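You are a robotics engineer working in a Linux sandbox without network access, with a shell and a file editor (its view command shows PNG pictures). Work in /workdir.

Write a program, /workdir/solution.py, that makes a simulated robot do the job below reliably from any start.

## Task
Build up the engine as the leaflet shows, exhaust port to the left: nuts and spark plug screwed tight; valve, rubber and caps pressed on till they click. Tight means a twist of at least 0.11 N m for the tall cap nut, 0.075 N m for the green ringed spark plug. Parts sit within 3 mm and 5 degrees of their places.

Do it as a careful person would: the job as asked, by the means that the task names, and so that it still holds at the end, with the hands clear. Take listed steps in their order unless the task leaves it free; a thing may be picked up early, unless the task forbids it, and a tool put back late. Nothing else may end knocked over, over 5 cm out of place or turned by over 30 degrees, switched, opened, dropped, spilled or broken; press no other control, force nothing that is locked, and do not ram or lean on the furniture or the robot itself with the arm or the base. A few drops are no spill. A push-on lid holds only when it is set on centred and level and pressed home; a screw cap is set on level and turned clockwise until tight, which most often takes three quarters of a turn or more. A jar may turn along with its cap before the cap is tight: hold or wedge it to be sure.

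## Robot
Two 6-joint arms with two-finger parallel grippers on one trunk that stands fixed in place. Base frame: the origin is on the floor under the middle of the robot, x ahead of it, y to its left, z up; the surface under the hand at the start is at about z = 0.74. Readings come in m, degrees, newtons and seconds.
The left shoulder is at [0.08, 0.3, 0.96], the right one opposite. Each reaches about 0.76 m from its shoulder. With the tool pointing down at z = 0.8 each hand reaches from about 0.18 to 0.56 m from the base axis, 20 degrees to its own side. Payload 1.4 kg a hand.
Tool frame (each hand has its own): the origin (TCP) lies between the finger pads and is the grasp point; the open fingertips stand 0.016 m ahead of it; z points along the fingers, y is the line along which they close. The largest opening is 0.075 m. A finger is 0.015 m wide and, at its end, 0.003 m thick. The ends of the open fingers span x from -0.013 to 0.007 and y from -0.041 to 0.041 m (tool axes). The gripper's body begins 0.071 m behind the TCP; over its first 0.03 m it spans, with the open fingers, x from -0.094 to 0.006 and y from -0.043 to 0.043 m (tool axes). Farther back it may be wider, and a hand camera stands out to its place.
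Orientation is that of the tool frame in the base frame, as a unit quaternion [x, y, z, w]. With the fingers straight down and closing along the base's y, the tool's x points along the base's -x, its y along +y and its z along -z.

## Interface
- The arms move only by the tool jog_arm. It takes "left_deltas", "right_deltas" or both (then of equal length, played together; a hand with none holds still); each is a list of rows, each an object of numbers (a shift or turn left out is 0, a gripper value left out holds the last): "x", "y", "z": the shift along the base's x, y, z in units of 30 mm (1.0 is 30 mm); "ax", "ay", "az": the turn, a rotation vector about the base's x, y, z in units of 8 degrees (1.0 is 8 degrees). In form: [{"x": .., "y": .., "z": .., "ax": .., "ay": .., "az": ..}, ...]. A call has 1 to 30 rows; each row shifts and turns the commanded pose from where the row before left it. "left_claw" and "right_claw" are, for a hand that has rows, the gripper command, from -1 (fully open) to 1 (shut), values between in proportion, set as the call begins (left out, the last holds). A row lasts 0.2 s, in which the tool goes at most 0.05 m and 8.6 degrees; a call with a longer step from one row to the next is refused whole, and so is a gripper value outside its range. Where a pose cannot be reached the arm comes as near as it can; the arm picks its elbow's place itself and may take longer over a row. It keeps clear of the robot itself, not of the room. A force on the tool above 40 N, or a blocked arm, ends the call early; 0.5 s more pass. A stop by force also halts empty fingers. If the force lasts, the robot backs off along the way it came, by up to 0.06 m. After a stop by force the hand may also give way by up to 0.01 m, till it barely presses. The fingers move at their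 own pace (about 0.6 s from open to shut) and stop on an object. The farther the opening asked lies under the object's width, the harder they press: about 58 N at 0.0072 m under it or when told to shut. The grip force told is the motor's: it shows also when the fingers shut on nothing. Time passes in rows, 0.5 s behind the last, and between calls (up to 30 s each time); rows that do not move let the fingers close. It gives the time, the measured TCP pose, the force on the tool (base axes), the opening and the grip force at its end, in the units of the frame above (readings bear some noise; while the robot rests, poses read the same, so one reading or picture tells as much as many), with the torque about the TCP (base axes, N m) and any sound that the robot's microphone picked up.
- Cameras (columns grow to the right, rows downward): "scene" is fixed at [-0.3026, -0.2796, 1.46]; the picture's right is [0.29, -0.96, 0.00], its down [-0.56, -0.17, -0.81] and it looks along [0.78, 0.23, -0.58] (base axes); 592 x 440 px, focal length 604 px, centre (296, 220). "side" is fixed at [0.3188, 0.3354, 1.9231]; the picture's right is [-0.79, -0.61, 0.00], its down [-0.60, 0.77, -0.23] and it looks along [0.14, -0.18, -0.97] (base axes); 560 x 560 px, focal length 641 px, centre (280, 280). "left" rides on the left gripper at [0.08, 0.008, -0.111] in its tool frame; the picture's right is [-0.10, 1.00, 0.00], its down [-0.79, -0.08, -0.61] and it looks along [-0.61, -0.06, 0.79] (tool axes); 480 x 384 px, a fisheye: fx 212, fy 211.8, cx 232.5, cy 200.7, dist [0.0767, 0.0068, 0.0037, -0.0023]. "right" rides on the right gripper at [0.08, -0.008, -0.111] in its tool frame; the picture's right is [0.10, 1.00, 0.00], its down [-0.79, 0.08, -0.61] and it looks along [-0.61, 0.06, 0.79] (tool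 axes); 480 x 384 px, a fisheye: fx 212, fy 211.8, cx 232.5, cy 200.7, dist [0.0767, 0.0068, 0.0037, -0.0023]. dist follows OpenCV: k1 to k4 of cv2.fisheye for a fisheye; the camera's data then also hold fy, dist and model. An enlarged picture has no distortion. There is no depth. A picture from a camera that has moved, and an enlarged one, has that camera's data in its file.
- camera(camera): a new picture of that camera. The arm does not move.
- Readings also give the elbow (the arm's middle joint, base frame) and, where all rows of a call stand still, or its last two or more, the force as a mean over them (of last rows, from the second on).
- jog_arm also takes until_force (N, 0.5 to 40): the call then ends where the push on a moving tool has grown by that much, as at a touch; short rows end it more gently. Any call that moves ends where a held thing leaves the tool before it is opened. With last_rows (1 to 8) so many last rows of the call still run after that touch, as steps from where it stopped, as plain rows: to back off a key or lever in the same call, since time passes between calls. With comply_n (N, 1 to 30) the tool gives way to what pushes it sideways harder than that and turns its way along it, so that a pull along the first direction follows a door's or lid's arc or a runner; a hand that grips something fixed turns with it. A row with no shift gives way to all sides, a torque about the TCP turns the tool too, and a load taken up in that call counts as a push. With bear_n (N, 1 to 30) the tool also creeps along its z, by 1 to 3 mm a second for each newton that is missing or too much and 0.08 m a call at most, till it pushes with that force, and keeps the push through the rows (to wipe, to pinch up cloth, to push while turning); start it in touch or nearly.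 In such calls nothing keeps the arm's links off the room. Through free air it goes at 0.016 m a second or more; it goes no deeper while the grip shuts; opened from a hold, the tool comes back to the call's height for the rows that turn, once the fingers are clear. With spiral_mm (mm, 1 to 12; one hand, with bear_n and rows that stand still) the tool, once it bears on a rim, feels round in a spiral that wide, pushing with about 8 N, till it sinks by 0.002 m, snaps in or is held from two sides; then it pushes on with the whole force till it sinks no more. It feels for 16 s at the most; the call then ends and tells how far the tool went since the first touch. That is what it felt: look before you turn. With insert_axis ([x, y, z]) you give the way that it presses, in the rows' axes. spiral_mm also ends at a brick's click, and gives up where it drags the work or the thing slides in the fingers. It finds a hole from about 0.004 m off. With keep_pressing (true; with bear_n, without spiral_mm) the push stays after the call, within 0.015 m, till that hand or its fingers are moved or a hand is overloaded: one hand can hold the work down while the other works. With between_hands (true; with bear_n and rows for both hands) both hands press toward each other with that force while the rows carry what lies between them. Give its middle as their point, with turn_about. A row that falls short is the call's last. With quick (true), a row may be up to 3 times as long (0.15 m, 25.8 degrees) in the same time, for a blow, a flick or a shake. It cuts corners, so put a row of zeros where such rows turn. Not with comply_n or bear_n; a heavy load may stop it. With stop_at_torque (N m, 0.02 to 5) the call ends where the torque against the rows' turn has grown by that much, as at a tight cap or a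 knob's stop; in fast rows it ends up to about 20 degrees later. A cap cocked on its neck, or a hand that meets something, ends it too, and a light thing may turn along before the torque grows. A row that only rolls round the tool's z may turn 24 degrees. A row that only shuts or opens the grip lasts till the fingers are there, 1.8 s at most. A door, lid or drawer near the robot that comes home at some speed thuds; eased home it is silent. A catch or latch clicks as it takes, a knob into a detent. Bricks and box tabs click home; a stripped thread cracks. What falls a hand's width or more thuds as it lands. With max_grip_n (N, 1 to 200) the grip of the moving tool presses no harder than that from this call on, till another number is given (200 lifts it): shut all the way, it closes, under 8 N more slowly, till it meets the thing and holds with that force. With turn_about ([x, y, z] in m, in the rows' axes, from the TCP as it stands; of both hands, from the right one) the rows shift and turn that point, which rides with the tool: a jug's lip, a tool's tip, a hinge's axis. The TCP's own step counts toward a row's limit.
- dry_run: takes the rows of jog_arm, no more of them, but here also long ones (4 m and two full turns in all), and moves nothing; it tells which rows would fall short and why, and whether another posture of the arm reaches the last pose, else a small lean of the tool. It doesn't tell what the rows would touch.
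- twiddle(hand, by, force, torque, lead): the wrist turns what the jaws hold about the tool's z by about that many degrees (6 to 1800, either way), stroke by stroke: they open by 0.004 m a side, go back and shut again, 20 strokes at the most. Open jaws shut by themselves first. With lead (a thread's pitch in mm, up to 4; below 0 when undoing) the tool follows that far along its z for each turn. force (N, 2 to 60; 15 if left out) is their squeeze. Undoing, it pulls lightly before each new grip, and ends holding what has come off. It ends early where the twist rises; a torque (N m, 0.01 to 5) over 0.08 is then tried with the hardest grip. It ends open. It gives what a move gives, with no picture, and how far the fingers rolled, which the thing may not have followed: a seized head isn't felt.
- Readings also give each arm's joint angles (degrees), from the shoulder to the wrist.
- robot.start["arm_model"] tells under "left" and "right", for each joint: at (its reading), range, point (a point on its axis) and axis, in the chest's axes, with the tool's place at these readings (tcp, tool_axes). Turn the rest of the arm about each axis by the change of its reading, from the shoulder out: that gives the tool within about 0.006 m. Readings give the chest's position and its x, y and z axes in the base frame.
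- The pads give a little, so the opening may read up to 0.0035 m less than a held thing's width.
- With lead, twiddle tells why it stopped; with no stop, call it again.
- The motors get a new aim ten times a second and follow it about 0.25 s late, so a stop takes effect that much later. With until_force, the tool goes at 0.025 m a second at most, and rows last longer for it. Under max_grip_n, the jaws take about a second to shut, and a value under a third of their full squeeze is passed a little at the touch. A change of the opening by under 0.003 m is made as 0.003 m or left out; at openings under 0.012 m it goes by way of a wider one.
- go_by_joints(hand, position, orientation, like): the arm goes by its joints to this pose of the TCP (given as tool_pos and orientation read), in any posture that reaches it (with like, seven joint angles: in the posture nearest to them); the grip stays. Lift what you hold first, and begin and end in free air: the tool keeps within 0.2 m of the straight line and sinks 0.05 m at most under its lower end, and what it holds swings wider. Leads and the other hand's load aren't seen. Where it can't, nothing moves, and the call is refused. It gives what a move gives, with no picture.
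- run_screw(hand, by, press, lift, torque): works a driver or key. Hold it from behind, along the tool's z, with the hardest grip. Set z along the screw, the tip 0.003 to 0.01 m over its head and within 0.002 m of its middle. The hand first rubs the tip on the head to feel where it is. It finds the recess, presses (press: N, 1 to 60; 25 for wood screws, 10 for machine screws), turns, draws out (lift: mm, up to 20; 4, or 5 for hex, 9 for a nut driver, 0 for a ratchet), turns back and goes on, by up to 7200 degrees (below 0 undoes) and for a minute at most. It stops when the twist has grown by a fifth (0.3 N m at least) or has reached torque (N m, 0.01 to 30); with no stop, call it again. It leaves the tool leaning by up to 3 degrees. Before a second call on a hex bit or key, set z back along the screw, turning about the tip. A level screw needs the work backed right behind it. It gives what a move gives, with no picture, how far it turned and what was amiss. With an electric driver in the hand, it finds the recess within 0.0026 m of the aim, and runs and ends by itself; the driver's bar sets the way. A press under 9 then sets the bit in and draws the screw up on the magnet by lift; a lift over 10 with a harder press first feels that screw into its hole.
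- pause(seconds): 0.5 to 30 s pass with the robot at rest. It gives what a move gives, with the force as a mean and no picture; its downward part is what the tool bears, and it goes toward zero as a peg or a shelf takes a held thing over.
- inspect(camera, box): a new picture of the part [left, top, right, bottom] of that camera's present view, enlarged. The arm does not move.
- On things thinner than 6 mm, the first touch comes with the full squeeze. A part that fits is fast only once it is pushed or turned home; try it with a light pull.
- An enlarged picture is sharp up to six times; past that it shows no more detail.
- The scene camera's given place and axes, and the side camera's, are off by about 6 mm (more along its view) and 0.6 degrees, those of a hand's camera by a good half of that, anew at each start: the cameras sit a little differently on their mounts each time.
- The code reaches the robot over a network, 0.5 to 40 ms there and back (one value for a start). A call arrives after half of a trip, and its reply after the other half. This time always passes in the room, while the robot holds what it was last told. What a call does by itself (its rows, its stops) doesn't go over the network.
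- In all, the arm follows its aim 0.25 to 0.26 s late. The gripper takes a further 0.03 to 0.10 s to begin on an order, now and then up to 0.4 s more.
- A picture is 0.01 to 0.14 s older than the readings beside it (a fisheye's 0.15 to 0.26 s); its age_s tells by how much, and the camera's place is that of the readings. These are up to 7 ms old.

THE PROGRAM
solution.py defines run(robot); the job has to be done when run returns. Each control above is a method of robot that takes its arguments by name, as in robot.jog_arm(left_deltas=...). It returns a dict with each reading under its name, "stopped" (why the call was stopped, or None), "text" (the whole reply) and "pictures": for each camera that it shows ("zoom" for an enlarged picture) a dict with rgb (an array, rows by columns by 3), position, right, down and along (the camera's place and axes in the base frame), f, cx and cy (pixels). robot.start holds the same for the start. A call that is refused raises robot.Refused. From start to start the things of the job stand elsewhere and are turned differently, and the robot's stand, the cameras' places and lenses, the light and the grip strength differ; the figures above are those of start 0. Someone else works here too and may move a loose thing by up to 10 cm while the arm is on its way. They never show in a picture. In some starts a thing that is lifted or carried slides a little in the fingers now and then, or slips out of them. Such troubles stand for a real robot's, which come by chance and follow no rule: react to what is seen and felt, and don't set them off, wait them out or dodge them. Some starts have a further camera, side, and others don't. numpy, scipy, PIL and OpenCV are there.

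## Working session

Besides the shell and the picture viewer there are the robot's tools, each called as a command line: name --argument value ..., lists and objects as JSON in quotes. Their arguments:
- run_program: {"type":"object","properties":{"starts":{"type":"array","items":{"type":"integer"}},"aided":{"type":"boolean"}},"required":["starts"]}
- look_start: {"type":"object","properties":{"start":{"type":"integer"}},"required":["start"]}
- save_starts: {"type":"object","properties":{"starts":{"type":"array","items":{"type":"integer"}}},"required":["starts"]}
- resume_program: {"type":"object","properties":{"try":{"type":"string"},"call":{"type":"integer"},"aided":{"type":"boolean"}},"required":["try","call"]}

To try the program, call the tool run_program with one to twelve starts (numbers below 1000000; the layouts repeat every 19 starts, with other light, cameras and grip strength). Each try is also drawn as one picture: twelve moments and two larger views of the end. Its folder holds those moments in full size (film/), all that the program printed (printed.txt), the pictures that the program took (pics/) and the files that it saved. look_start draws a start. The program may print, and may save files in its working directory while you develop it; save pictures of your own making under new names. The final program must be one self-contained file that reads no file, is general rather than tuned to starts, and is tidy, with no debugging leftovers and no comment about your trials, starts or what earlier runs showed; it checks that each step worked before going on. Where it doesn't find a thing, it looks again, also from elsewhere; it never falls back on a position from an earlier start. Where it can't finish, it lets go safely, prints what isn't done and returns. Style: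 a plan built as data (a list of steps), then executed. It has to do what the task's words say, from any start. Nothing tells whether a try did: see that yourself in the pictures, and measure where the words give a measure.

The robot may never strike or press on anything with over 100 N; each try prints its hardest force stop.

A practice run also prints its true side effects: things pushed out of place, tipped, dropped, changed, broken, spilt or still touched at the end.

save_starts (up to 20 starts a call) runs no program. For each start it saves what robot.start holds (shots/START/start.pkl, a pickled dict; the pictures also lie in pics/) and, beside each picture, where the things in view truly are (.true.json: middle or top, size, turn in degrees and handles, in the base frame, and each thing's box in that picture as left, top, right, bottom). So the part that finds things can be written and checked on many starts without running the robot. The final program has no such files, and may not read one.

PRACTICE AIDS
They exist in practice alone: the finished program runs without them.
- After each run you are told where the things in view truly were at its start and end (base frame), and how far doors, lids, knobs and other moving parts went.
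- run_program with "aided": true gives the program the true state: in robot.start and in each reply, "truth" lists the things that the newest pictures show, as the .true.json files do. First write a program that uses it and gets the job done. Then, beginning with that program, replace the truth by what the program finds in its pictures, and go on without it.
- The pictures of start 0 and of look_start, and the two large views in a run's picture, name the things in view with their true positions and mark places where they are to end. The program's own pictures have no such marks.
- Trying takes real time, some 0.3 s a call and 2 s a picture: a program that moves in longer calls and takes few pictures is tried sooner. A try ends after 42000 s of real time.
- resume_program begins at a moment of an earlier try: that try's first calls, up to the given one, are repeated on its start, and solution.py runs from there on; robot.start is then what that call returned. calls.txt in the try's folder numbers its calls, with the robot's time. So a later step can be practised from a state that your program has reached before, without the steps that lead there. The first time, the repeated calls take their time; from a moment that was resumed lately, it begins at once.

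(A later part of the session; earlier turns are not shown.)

```bash
cd /workdir; cat runs/075_start78/log.txt | head -80; cat runs/075_start78/printed.txt | tail -30
```

```text
getting ready: the left arm finds no free way
CK call 30 t 31 cpu 5 trouble
getting ready: the left arm finds no free way
CK call 45 t 46 cpu 8 trouble
getting ready: the left arm finds no free way
CK call 63 t 68 cpu 12 trouble
Traceback (most recent call last):
  File "solution.py", line 3696, in run
    try: script(ROBOT,STATE)
         ~~~~~~^^^^^^^^^^^^^
  File "solution.py", line 3747, in script
    e=STATE=Job(robot);assert e.prepare()
                              ~~~~~~~~~^^
AssertionError
CK call 63 t 68 cpu 12 crash
AssertionError
CK call 63 t 68 cpu 12 crash

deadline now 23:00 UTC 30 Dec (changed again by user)
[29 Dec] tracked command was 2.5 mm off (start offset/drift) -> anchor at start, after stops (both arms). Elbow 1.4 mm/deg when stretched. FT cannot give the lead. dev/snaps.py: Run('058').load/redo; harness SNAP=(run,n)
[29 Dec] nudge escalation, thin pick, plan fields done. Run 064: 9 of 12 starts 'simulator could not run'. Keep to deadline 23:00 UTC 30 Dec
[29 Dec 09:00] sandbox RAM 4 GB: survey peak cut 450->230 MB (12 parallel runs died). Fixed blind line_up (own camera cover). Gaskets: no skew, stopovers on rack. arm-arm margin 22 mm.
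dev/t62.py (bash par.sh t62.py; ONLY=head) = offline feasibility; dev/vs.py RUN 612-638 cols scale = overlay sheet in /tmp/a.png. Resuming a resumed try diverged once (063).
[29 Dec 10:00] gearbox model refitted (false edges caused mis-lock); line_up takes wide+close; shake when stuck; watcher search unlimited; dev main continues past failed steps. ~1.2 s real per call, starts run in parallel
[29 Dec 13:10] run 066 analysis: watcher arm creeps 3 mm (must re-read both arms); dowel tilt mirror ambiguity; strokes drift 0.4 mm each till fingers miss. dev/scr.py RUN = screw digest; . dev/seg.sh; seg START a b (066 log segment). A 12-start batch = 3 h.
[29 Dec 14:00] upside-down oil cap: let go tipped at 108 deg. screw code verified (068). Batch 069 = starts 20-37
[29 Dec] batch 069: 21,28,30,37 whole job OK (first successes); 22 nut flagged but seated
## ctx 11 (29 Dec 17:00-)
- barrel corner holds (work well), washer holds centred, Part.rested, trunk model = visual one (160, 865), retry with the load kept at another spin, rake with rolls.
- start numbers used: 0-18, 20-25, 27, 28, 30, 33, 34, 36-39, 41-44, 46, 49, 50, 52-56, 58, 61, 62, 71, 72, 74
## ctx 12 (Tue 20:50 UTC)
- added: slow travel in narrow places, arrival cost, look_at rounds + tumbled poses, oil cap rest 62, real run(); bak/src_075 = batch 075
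```

```bash
cd /workdir; cat src/j_job.py src/i_plan.py src/f_start.py
```

```text
# ---------------------------------------------------------------- carrying the plan out

class Job(Fitter):
    """Does the steps of a plan, checks each, and tries again where one goes wrong."""

    def __init__(self, robot):
        super().__init__(robot)
        self.done, self.attempts, self.tried = 0, 0, []
        self.part, self.worker, self.placed, self.clicks, self.clicked = None, None, False, 0, False

    def seat(self, step, spin=np.eye(4), height=0.0):
        """The pose of a step's part, so many mm over its seat."""
        bearer = self.engine if step.bearer is None else self.things(step.bearer)[0]
        return pose(apply(bearer.world(), np.array(step.seat) * MM) + height * MM * Z, self.engine.T[:3, :3]) @ spin

    def goal(self, step, part, arm):
        """The station at which an arm fits a part."""
        point = self.seat(step)[:3, 3]

        def extra(arm, poses):
            cost = steepness(poses) * (step.finish == "press")
            for T in self.tried:
                cost += 2 * np.exp(-np.sum((poses[:, :3, :3] - T[:3, :3]) ** 2, (1, 2)) / 0.6)
            if step.kind in (DOWEL, NUT):
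                cost += 1.5 * (unit(point - (poses @ arm.mount)[:, :3, 3])[:, 2] < -0.94)
            if step.kind is BARREL:
                cost[poses[:, 2, 2] > -math.cos(43 * DEG)] = np.inf
            if step.finish == "screw":
                cost += np.minimum(((np.arccos(-poses[:, 2, 2]) - 36 * DEG) / (25 * DEG)) ** 2 + (poses[:, 2, 0] > 0), 1.5)
                cost += sum(0.4 * (arm.linkage.readings(about(point, rot(-Z * a)) @ poses)[1] < 3 * DEG) for a in (0.7, 1.5))
            return cost

        return Station(arm, part, self.seat(step, height=step.low), self.headroom(step), False, extra)

    def headroom(self, step):
        return (step.gates[0] - step.low) * MM + 0.02

    def moves(self, step, part):
        return plan_moves(self.arms, part, [self.goal(step, part, arm).screen() for arm in self.arms])

    # ---- getting a part into the hand

    def renew(self, part):
        """Have a close look at a loose part, and look for it if it has gone."""
        return self.look_at(part) or self.search(part.kind, part.centre())

    def choose(self, step):
        """The part to take next, which may be one that is in the way, and the move for it."""
        if not self.loose(step.kind):
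            self.search(step.kind, None if self.part is None else self.part.centre())
        parts, options = self.loose(step.kind), []
        for part in sorted(parts, key=lambda one: (one is not self.part, norm(one.centre() - self.engine.centre()))):
            options.append((self.moves(step, part)[1] if len(parts) > 1 else 0, part))
            if options[-1][0] < 2 * REGRASP_COST + 2:
                break
        part = min(options, key=lambda option: option[0])[1]
        self.part = self.renew(part)
        self.part.shunned = part.shunned
        moves, cost = self.moves(step, self.part)
        trace('plan', self.part.name, cost, describe(self, moves))
        arm = self.nearest_arm(self.part.centre())
        if step.kind.drags.any() and (not moves or cost > 4 and norm((self.part.centre() - arm.linkage.foot)[:2]) > 0.64):
            moves = [move for move in [plan_drag(arm, self.part)] if move] or moves
            trace('drag plan', describe(self, moves))
        if moves:
            return self.part, moves[0]
        return self.clear_way(step, self.part)

    def clear_way(self, step, part):
        """A loose part that keeps the hands from another, and the move that takes it aside; else that other and None."""
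        others = [body for body in self.room.bodies if isinstance(getattr(body, "kind", None), Kind)
                  and not body.fitted and body is not part and norm(body.centre() - part.centre()) < 0.2]
        for other in sorted(others, key=lambda body: norm(body.centre() - part.centre()) - body.shape.radius):
            self.room.bodies.remove(other)
            helps = self.moves(step, part)[0]
            self.room.bodies.append(other)
            if helps and plan_aside(self.arms, other):
                other = self.renew(other)
                move = plan_aside(self.arms, other)
                if move:
                    return other, move
        return part, None

    def make_room(self, plan):
        """Take those loose parts aside that will be out of reach once the tall parts of a plan are on."""
        tall = [Body("ghost", step.kind.shape, self.seat(step)) for step in plan if step.kind.weight]
        for part in self.loose(NUT) + self.loose(WASHER) + self.loose(PLUG) + self.loose(PLUG_CAP):
            bodies, now = self.room.bodies, awkwardness(self.arms, part, part.T)
            self.room.bodies = [body for body in bodies if body not in self.things(BARREL, HEAD)] + tall
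            later = awkwardness(self.arms, part, part.T)
            self.room.bodies = bodies
            trace('room', part.name, now, later)
            if later > now + 3:
                part = self.renew(part)
                move = plan_aside(self.arms, part)
                if move:
                    self.take(move, part)
                    self.put_down(move.arm, move.goal)

    def fetch(self, step):
        """Take a step's part, putting it down on the way where need be. Gives the arm and the part's spin."""
        for arm in self.arms:
            if arm.load is not None:
                arm.other.park()
                spin = self.goal(step, arm.load, arm).best() if self.examine_load(arm) else None
                if spin is not None:
                    return arm, spin
                self.put_down(arm)
        for _ in range(8):
            part, move = self.choose(step)
            if move is None:
                self.rake(part)
                continue
            try:
                seen = self.drag(move, part) if move.drag else self.take(move, part)
            except Trouble:
                holds = part.kind.holds
                part.shunned = part.shunned + np.exp(-np.sum((holds - holds[move.hold]) ** 2, (1, 2)) / 0.15)
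                raise
            if move.drag:
                continue
            spin = self.goal(step, part, move.arm).best() if move.final and seen else None
            if spin is not None:
                return move.arm, spin
            self.put_down(move.arm, None if move.final else move.goal)
        raise Trouble(f"no hold on the {step.kind.name} serves")

    # ---- putting it on

    def put_on(self, step, arm, spin):
        """Take the load to its seat and let it go there."""
        part, gate = arm.load, step.gates[0]
        for _ in range(3):
            hold = part.T
            high = self.seat(step, spin, gate + (45 if part.kind.weight else 22))
            arm.travel(arm.postures(high @ inv(hold))[0], rest=3)
            self.examine_load(arm)
            spin = spin @ inv(part.spun_to(hold)) @ part.T
            if norm(between(hold, part.spun_to(hold)) * SPAN) < 3 * MM:
                break
            spin = self.goal(step, part, arm).best()
            if spin is None:
                raise Trouble(f"the {part.name} has shifted in the fingers")
        way = [self.seat(step, spin, height) @ inv(part.T) for height in np.linspace(step.low, gate + 40, 4)]
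        self.tried.append(way[0])
        self.watched = self.watch(arm, self.seat(step, spin, gate), arm.postures(np.array(way))[0])
        trace('watched', self.watched)
        self.clicks = arm.clicks
        for gate in step.gates:
            self.insert(arm, lambda: self.seat(step, spin, gate), step, gate != step.gates[0])
        finish = {"drop": self.drop, "aim": self.aim, "bed": self.bed, "press": self.press, "screw": self.start}
        try:
            finish[step.finish](step, arm, spin)
        except Trouble as trouble:
            print(f"{part.name}: {trouble}")
        self.clicked = arm.clicks > self.clicks
        if step.finish == "press" and not self.clicked:
            if self.depth_in(arm, lambda: self.seat(step, spin, gate)) < step.enough * MM:
                raise Trouble(f"the {part.name} has not gone in")
        self.placed = True
        self.release(arm, max(self.headroom(step), HOVER))
        return arm

    def drop(self, step, arm, spin):
        if gap(self.seat(step), arm.load.world())[2] > (step.low + 3) * MM:
            self.bring_to(arm, self.seat(step, spin), step.low * MM)

    def aim(self, step, arm, spin):
        self.bring_to(arm, self.seat(step, spin), (step.low + 2) * MM)
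        self.align(arm, lambda: self.seat(step, spin, step.low - 4), 0.55 * MM, 6)

    def bed(self, step, arm, spin):
        part = arm.load
        self.bring_to(arm, self.seat(step, spin), -2 * MM)
        for force in (3, 5, 7, 9):
            self.follow_load(arm, part.world()[:3, 3])
            trace('bed', G6(self.seat(step, spin), part.world()))
            if self.standing(step, part) < 1.5 * MM:
                break
            arm.shake(part.centre(), 2 * MM, 4 * DEG, force + part.kind.weight / 2)

    def press(self, step, arm, spin):
        part = arm.load
        if gap(self.seat(step), part.world())[2] > 6 * MM:
            self.bring_to(arm, self.seat(step, spin), 2 * MM)
        arm.jaws(0, rows=3)
        for force in (12, 20, 28, 36):
            if arm.clicks > self.clicks:
                break
            arm.press(part.world()[:3, 3], force)
            trace('press', force, arm.clicks, G6(self.seat(step, spin), part.world()), said(arm.reply))

    def start(self, step, arm, spin):
        """Set the load on its thread, and give it a first turn if there is room for that."""
        part, point = arm.load, self.seat(step)[:3, 3]
        arm.sink(part.world()[:3, 3], 3 * MM)
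        arm.other.park()
        poses = np.array([about(point, rot(-Z * k * STRIDE)) @ arm.hand.T for k in range(1, 9)])
        path, room = arm.postures(poses)
        room = np.minimum(room, arm.postures(poses_of(poses[:, :3, 3] + HOVER * exit_way(poses), poses[:, :3, :3]))[1])
        able = [left > 3 * DEG and arm.clearance(q[None], arm.opening + 0.008, [part]) > 2 * MM for q, left in zip(path, room)]
        count = (able + [False]).index(False)
        trace('start', count * 7.5, G6(self.seat(step, spin), part.world()))
        if count:
            arm.follow(path[:count], rest=1, push=arm.leaning(-2 * Z, point))

    # ---- seeing that it is home

    def standing(self, step, part):
        """How high the highest point of a part's base is over its seat."""
        base = level(polygon(0.7 * part.shape.high[0], 8), 0)
        return float(apply(part.world(), base)[:, 2].max() - self.seat(step)[2, 3])

    def secure(self, step, arm):
        """See that the part which has been let go is home, and help it there if it is not."""
        part = self.part
        spin = min(part.kind.spins, key=lambda spin: norm(gap(self.seat(step, spin), part.world())[3:]))
        for force in (25, 35, 45, 55, None):
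            if not self.locate(arm, part, self.hangs(step, spin)):
                self.placed = False
                raise Trouble(f"the {part.name} is not at its seat")
            if step.finish == "screw":
                if self.screw(part, self.seat(step), THREADS[part.kind]):
                    return
                raise Trouble(f"the {part.name} is not tight")
            height = self.standing(step, part)
            trace('standing', height * 1000, self.clicked)
            if height < 2.5 * MM and (self.clicked or step.finish != "press" or force is None):
                return
            if force is not None:
                arm = self.thumb(part, force) if step.finish == "press" else self.tamp(step, part, spin)
        raise Trouble(f"the {part.name} does not go home")

    def hangs(self, step, spin):
        """The seat, and the poses in which a part may hang over it."""
        if step.finish == "screw":
            return [self.seat(step, spin @ turn(Z, a * DEG), height) for height in (6, 3, 0, 9) for a in (0, 20, 40)]
        poses = [self.seat(step, spin, height) for height in (0, 4, 8, 11)]
        if step.kind.order == 4:
            across = self.engine.T[:3, :3] @ unit(X - Y)
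            poses += [about(poses[1][:3, 3], rot(across * way * 7 * DEG)) @ self.seat(step, spin, 5.5) for way in (1, -1)]
        return poses

    def thumb(self, part, force):
        """Press on the top of a part with the fingertips."""
        top = part.shape.high[2] * Z
        arm = self.touch(part, top, PRESS_OPENINGS.get(part.kind, 0.0))
        clicks = arm.clicks
        arm.press(apply(part.world(), top), force)
        trace('thumb', force, said(arm.reply))
        self.clicked |= arm.clicks > clicks
        arm.lift(HOVER * Z, rest=3)
        return arm

    def tamp(self, step, part, spin):
        """Push a hanging part down and towards its place, with a finger on each side of the stud where it is highest."""
        seat, top = self.seat(step, spin), min(part.shape.high[2], 0.012 if part.kind is HEAD else 1)
        spots = [apply(inv(seat), self.place(x, y)) * [1, 1, 0] + top * Z for x, y in STUDS]
        spot = max((spot for spot in spots if norm(spot[:2]) < part.shape.radius), key=lambda spot: apply(part.world(), spot)[2])
        point, out = apply(part.world(), spot), unit((apply(seat, spot) - self.place(0, 0)) * [1, 1, 0])
        arm = self.touch(part, spot, STRADDLE if part.kind is not DOWEL else 0.008, lambda poses: 2 * (poses[:, :3, 1] @ out) ** 2)
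        way = (apply(seat, spot) - point) * [1, 1, 0]
        way += MM * unit(way)
        path = arm.postures(np.array([shifted(arm.hand.T, way * share) for share in np.linspace(0.2, 1, 5)]))[0]
        arm.follow(path, push=arm.leaning(-1.5 * Z, point))
        arm.play([arm.q])
        arm.lift(HOVER * Z, rest=3)
        arm.retreat()
        return arm

    # ---- the whole

    def persist(self, name, action, attempts):
        """Call an action till it goes through. Tells whether it did."""
        for _ in range(attempts):
            try:
                action()
                return True
            except (Trouble, self.robot.Refused, ValueError, IndexError, cv2.error) as trouble:
                print(f"{name}: {trouble}")
                troubled(self, trouble)
        return False

    def look_round(self):
        """Find the things on the bench, with a second look from nearer if any is missing."""
        self.recover()
        self.survey(self.bench_cells())
        if any(len(self.things(sort)) < sort.count for group in BIG_THINGS + SMALL_THINGS for sort in group):
            self.survey(self.bench_cells(), (0.26, 0.36))
        checkpoint(self, 'surveyed')

    def prepare(self):
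        """Get ready for the plan. Tells whether that worked."""
        return all(self.persist("getting ready", stage, 3) for stage in (self.raise_hands, self.get_bearings, self.look_round))

    def attempt(self, step):
        """Go on with a step from wherever the last attempt has left it. Every other time, the part is taken afresh."""
        self.attempts += 1
        self.recover(None if self.attempts % 2 else self.part)
        if step.kind is BARREL and self.attempts in (1, 3):
            self.make_room(PLAN)
        if not self.placed:
            self.worker = self.put_on(step, *self.fetch(step))
            checkpoint(self, 'placed ' + step.kind.name)
        self.secure(step, self.worker)

    def do(self, step):
        """Do one step, and count its part to the engine from then on. Tells whether that worked."""
        self.part, self.placed, self.tried, self.attempts, self.worker = None, False, [], 0, self.arms[0]
        if not self.persist(step.kind.name, functools.partial(self.attempt, step), ATTEMPTS):
            return False
        T, seat = self.part.world(), self.seat(step)
        middle = (seat if step.finish == "screw" else T)[:2, 3]
        self.part.place(pose((*middle, seat[2, 3]), swing(T[:3, 2], Z) @ T[:3, :3]))
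        self.part.hand_over(self.engine)
        self.part.fitted = True
        return True

    def work(self, plan):
        """Do the steps of a plan in their order, up to the first that fails."""
        while self.done < len(plan) and self.do(plan[self.done]):
            self.done += 1
            checkpoint(self, f'done {self.done} {plan[self.done - 1].kind.name}')

    def stand_clear(self):
        """Set down whatever the hands still hold, and take them out of the way."""
        self.recover()
        for arm in self.arms:
            arm.park()


def run(robot):
    job = Job(robot)
    if job.prepare():
        job.work(PLAN)
    job.persist("standing clear", job.stand_clear, 4)
    left = [step.kind.name for step in PLAN[job.done:]]
    print(f"Not done: {', '.join(left)}." if left else "The engine is built up.")


# ---------------------------------------------------------------- the plan

# Each step puts a part on its seat, a point in the frame of the part that bears it. At each of its gates (heights
# over the seat) the part enters something: it is lined up to within its play, and lowered by a depth, or at least
# by enough; where it sticks, it is stirred under a push. The fingers take it so low over the seat, and then
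# finish the work. Lengths are in mm, the push is in N.
Step = collections.namedtuple("Step", "kind bearer seat gates play depth enough push low finish")

PLAN = [
    Step(OIL_CAP, None, (140, -12, 77.8), [10.2], 0.6, 6, 1.3, 6, 0, "press"),
    Step(VALVE, None, (86, 0, 62), [26], 0.8, 12, 6, 4, 0, "press"),
    Step(RUBBER, VALVE, (0, 0, 34), [10], 0.7, 7, 3.5, 9, 0, "press"),
    *[Step(DOWEL, None, (x, y, 87), [STUD_TOP - 87], 0.65, 7, 3, 3, 6, "drop") for x, y in STUDS[:2]],
    Step(BASE_GASKET, None, (0, 0, DECK), [STUD_TOP - DECK], 0.9, 7, 3, 2, 48, "aim"),
    Step(BARREL, None, (0, 0, 83.5), [STUD_TOP - 93.5, 48.7, 10], 1.0, 7, 3, 4, 0, "bed"),
    Step(HEAD_GASKET, None, (0, 0, 157.5), [STUD_TOP - 157.5], 0.55, 7, 3, 2, 6, "drop"),
    Step(HEAD, None, (0, 0, 159), [STUD_TOP - 159], 0.7, 7, 3, 4, 0, "bed"),
    *[Step(WASHER, None, (x, y, 171), [STUD_TOP - 171], 0.5, 4.5, 1.3, 3, 9.5, "drop") for x, y in STUDS],
    *[Step(NUT, None, (x, y, 173.5), [STUD_TOP - 173.5], 0.6, 6, 2, 3, 2, "screw") for x, y in STUDS],
    Step(PLUG, HEAD, (0, 0, 0), [12], 0.8, 6, 2, 3, 3, "screw"),
    Step(PLUG_CAP, PLUG, (0, 0, 40), [29], 0.7, 7, 3.5, 7, 0, "press"),
]
# ---------------------------------------------------------------- getting one's bearings

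def lock(view, engine, frame, covers=(), turn_by=8, reach=24):
    """Find a badly known frame that carries the camera by the engine's edges. Gives the match."""
    start, results = frame.T.copy(), []
    ray = unit(engine.centre() - view.eye())
    motions = [about(view.eye(), rot(ray * a * DEG)) for a in range(-turn_by, turn_by + 1, 2)]
    for _, motion, glance in guesses(view, engine, covers, motions, reach, 5, keep=2):
        frame.T = start.copy()
        move_frame(frame, inv(glance @ motion))
        fit([(view, engine)], [frame], covers, reach=12 * MM)
        match, count = fit([(view, engine)], [frame], covers, 5 * MM)[0]
        results.append((match * min(count / 150, 1), frame.T.copy(), frame.spread))
    match, frame.T, frame.spread = max(results, key=lambda result: result[0])
    return match


def spot_engine(view):
    """The engine, found by its red plate, and how well it matches."""
    cell = 4 * MM
    grid = np.stack(np.broadcast_arrays(np.arange(0.15, 0.95, cell)[None], np.arange(-0.7, 0.7, cell)[:, None], TABLE), -1)
    colour = tint(cv2.remap(view.soft, view.project(grid).astype(np.float32), None, cv2.INTER_LINEAR))
    red = ((colour[..., 0] > 0.5) & (colour[..., 1] < 0.5 * colour[..., 0])).astype(np.uint8)
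    red = cv2.morphologyEx(red, cv2.MORPH_OPEN, np.ones((2, 2), np.uint8))
    blobs = cv2.connectedComponents(cv2.dilate(red, np.ones((9, 9), np.uint8)))[1] * red
    sizes = np.bincount(blobs.ravel(), minlength=2)
    best, shape = (None, 0.0), engine_shape()
    for number in 1 + np.argsort(-sizes[1:])[:3]:
        if sizes[number] < 100:
            break
        points = grid[blobs == number]
        middle = (points.min(0) + points.max(0)) / 2
        tries = []
        for yaw in np.arange(-200, 21, 5) * DEG:
            body = Body("engine", shape, pose(middle - 0.055 * compass(yaw), rot(Z * yaw)))
            tries.append(guesses(view, body, [], [np.eye(4)], 16, 4)[0] + (body,))
        for _, _, glance, body in sorted(tries, key=lambda item: -item[0])[:3]:
            body.T[:3, 3] = view.on_level(view.project(apply(glance, body.T[:3, 3])), TABLE)
            start = body.doubt((0.05, 0.05, 0.02), (0.05, 0.05, 0.2)).T.copy()
            fit([(view, body)], [body], reach=15 * MM)
            match, count = fit([(view, body)], [body], reach=7 * MM)[0]
            if match * min(count / 150, 1) > best[1] and norm(body.T[:3, 3] - start[:3, 3]) < 0.08:
                best = body, match * min(count / 150, 1)
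        if best[1] > 0.6:
            break
    return best


def find_mount(arm):
    """Find how the camera sits on the hand from the look of the fingers."""
    camera, pairs, results = Frame(arm.mount).doubt(4 * MM, 0.3 * DEG), [], []
    for opening in (0.07, 0.03):
        arm.jaws(opening, rows=3)
        view = arm.picture(apply(arm.hand.T, [0, 0, -0.015]), 0.075)
        view.frame, view.covers = camera, [Body("palm", PALM, np.eye(4), halo=3 * MM)]
        pairs += [(view, Body("finger", finger.shape, finger.T)) for finger in arm.fingers]
    for offset in itertools.product((-9, -3, 3, 9), (-5, 5), (-6, 6)):
        camera.T = nudge(arm.mount, np.r_[offset, 0, 0, 0] * MM)
        fit(pairs, [camera], reach=7 * MM)
        results.append((min(match for match, _ in fit(pairs, [camera])), camera.T))
    match, T = max(results, key=lambda result: result[0])
    trace('mount', np.array([m for m, _ in results]), between(arm.mount, T)[:3] * 1000)
    if match > 0.55:
        arm.mount = T
    return match > 0.55


BENCH = (-0.57, -0.247), (0.55, 0.44)


def unknown_shape():
    """The space that is kept out of till the things on the bench have been seen."""
    s = Shape(50)
    s.box((-600, -260, 0), (600, 450, 190), "grey")
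    s.solid([(x, y, z) for x in (-560, 130) for y, z in ((100, 0), (250, 380), (450, 380), (450, 0))], "grey")
    return s.finish()


class Eyes:
    """What the two hand cameras find out about the arms and the engine."""

    def __init__(self, robot):
        self.robot, self.room = robot, Room()
        self.arms = [Arm(robot, side, self.room) for side in ("left", "right")]
        self.arms[0].other, self.arms[1].other = self.arms[::-1]
        self.engine, self.sightings = None, []

    def place(self, x, y, z=0.0):
        """A point given in mm in the engine's frame."""
        return apply(self.engine.T, np.array([x, y, z]) * MM)

    def set_engine(self, engine):
        """Stand the engine level on the bench; the bench's walls go with it."""
        engine.T = pose((*engine.T[:2, 3], TABLE), rot(Z * heading(engine.T[:3, 0])))
        self.engine = self.room.engine = engine
        right, back = engine.T[:3, 0], engine.T[:3, 1]
        self.room.walls = np.array([np.r_[right, -right @ apply(engine.T, (*BENCH[0], 0))],
                                    np.r_[-back, back @ apply(engine.T, (*BENCH[1], 0))]])

    def wide_views(self):
        for arm in self.arms:
            yield arm.picture(np.array([0.48, 0.3 * arm.linkage.foot[1], TABLE]), 0.24)
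        for name, picture in self.robot.start["pictures"].items():
            if name not in ("left", "right"):
                twice = {key: 2 * picture[key] for key in ("f", "cx", "cy")}
                twice["rgb"] = cv2.resize(picture["rgb"], None, fx=2, fy=2, interpolation=cv2.INTER_CUBIC)
                axes = rot(rotvec(np.c_[picture["right"], picture["down"], picture["along"]]))
                yield View(twice, Frame(pose(picture["position"], axes)))
        for swivel in (25, 0, 50, -20):
            for arm in self.arms:
                yaw = -math.copysign(swivel * DEG, arm.linkage.foot[1])
                spot = arm.linkage.foot * [1, 1, 0] + 0.28 * compass(yaw) + 1.06 * Z
                arm.travel(arm.postures(pose(spot, stance(yaw, 20 * DEG)))[0], rest=3)
                yield arm.picture(spot * [1, 1, 0] + 0.15 * compass(yaw) + TABLE * Z, 0.24)
                arm.park()

    def find_engine(self):
        best = None, 0.0
        for count, view in enumerate(self.wide_views()):
            best = max(best, spot_engine(view), key=lambda found: found[1])
            if best[1] > 0.8 or (best[1] > 0.7 and count > 2):
                return best[0]
        if best[1] < 0.5:
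            raise Trouble("the engine is not to be seen")
        return best[0]

    def covers(self, arm):
        """What may hide things from an arm's camera."""
        return [body for body in self.room.bodies if body.name != "unknown"] + arm.other.cover()

    def sight(self, arm, rough=False):
        """Take a picture of the engine and learn from it where the hand is. Tells whether that worked."""
        view = arm.picture(self.place(45, 0, 80), 0.15)
        arm.hand.doubt(0.03 if rough else 0.004, 0.08 if rough else 0.02)
        match = lock(view, self.engine, arm.hand, self.covers(arm), *((8, 24) if rough else (0, 8)))
        if match < 0.7:
            arm.read(arm.reply)
            return False
        self.sightings.append((arm.linkage, arm.q, arm.slack, inv(self.engine.T) @ arm.hand.T, arm.hand.spread / 8))
        return True

    def study(self, arm, views=7):
        """Look at the engine from postures that tell most about the arm's errors."""
        target, done = self.place(45, 0, 70), 0
        for _ in range(2 * views):
            postures = arm.viewpoints(target, (0.27, 0.36), (35, 90))[0]
            postures = postures[thinned(len(postures), 150)]
            doubts = []
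            for q in postures:
                influence = arm.linkage.influence(q, np.zeros(6))[1] * np.array([1, 1, 1, 0.15, 0.15, 0.15])[:, None]
                doubts.append(math.log(np.trace(influence @ arm.linkage.spread @ influence.T))
                              - (0.35 if done else 3) * norm((q - arm.q) * JOINT_COST))
            for q in postures[np.argsort(doubts)[::-1]]:
                if norm(q - arm.q) > 0.3 and arm.free(q[None]) > 0.025 and (done > 1 or arm.linkage.true(q)[2][2, 3] > 1.01):
                    arm.travel(q, rest=3)
                    break
            if self.sight(arm, rough=done < 3):
                done += 1
                calibrate(self.sightings, self.engine, True)
                self.set_engine(self.engine)
                arm.read(arm.reply)
            if done == views:
                return
        if done < 4:
            raise Trouble(f"the {arm.side} camera does not make out the engine")

    def raise_hands(self):
        """Lift the hands, and learn how the cameras sit on them."""
        for arm in self.arms:
            arm.glide(pose(arm.hand.T[:3, 3] * [1, 1, 0] + [-0.01, 0, TABLE + 0.268], stance(0.0, 8 * DEG)), step=0.03)
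            if not find_mount(arm):
                arm.glide(shifted(arm.hand.T, [-0.04, 0, 0.02]), step=0.03)
                find_mount(arm)
            arm.jaws(0.06)

    def get_bearings(self):
        """Find the engine, and learn from it the errors of the arms."""
        self.sightings = []
        self.set_engine(self.find_engine())
        self.room.bodies = [self.engine, Body("unknown", unknown_shape(), np.eye(4), self.engine)]
        for arm in self.arms:
            arm.other.park()
            self.study(arm)
```

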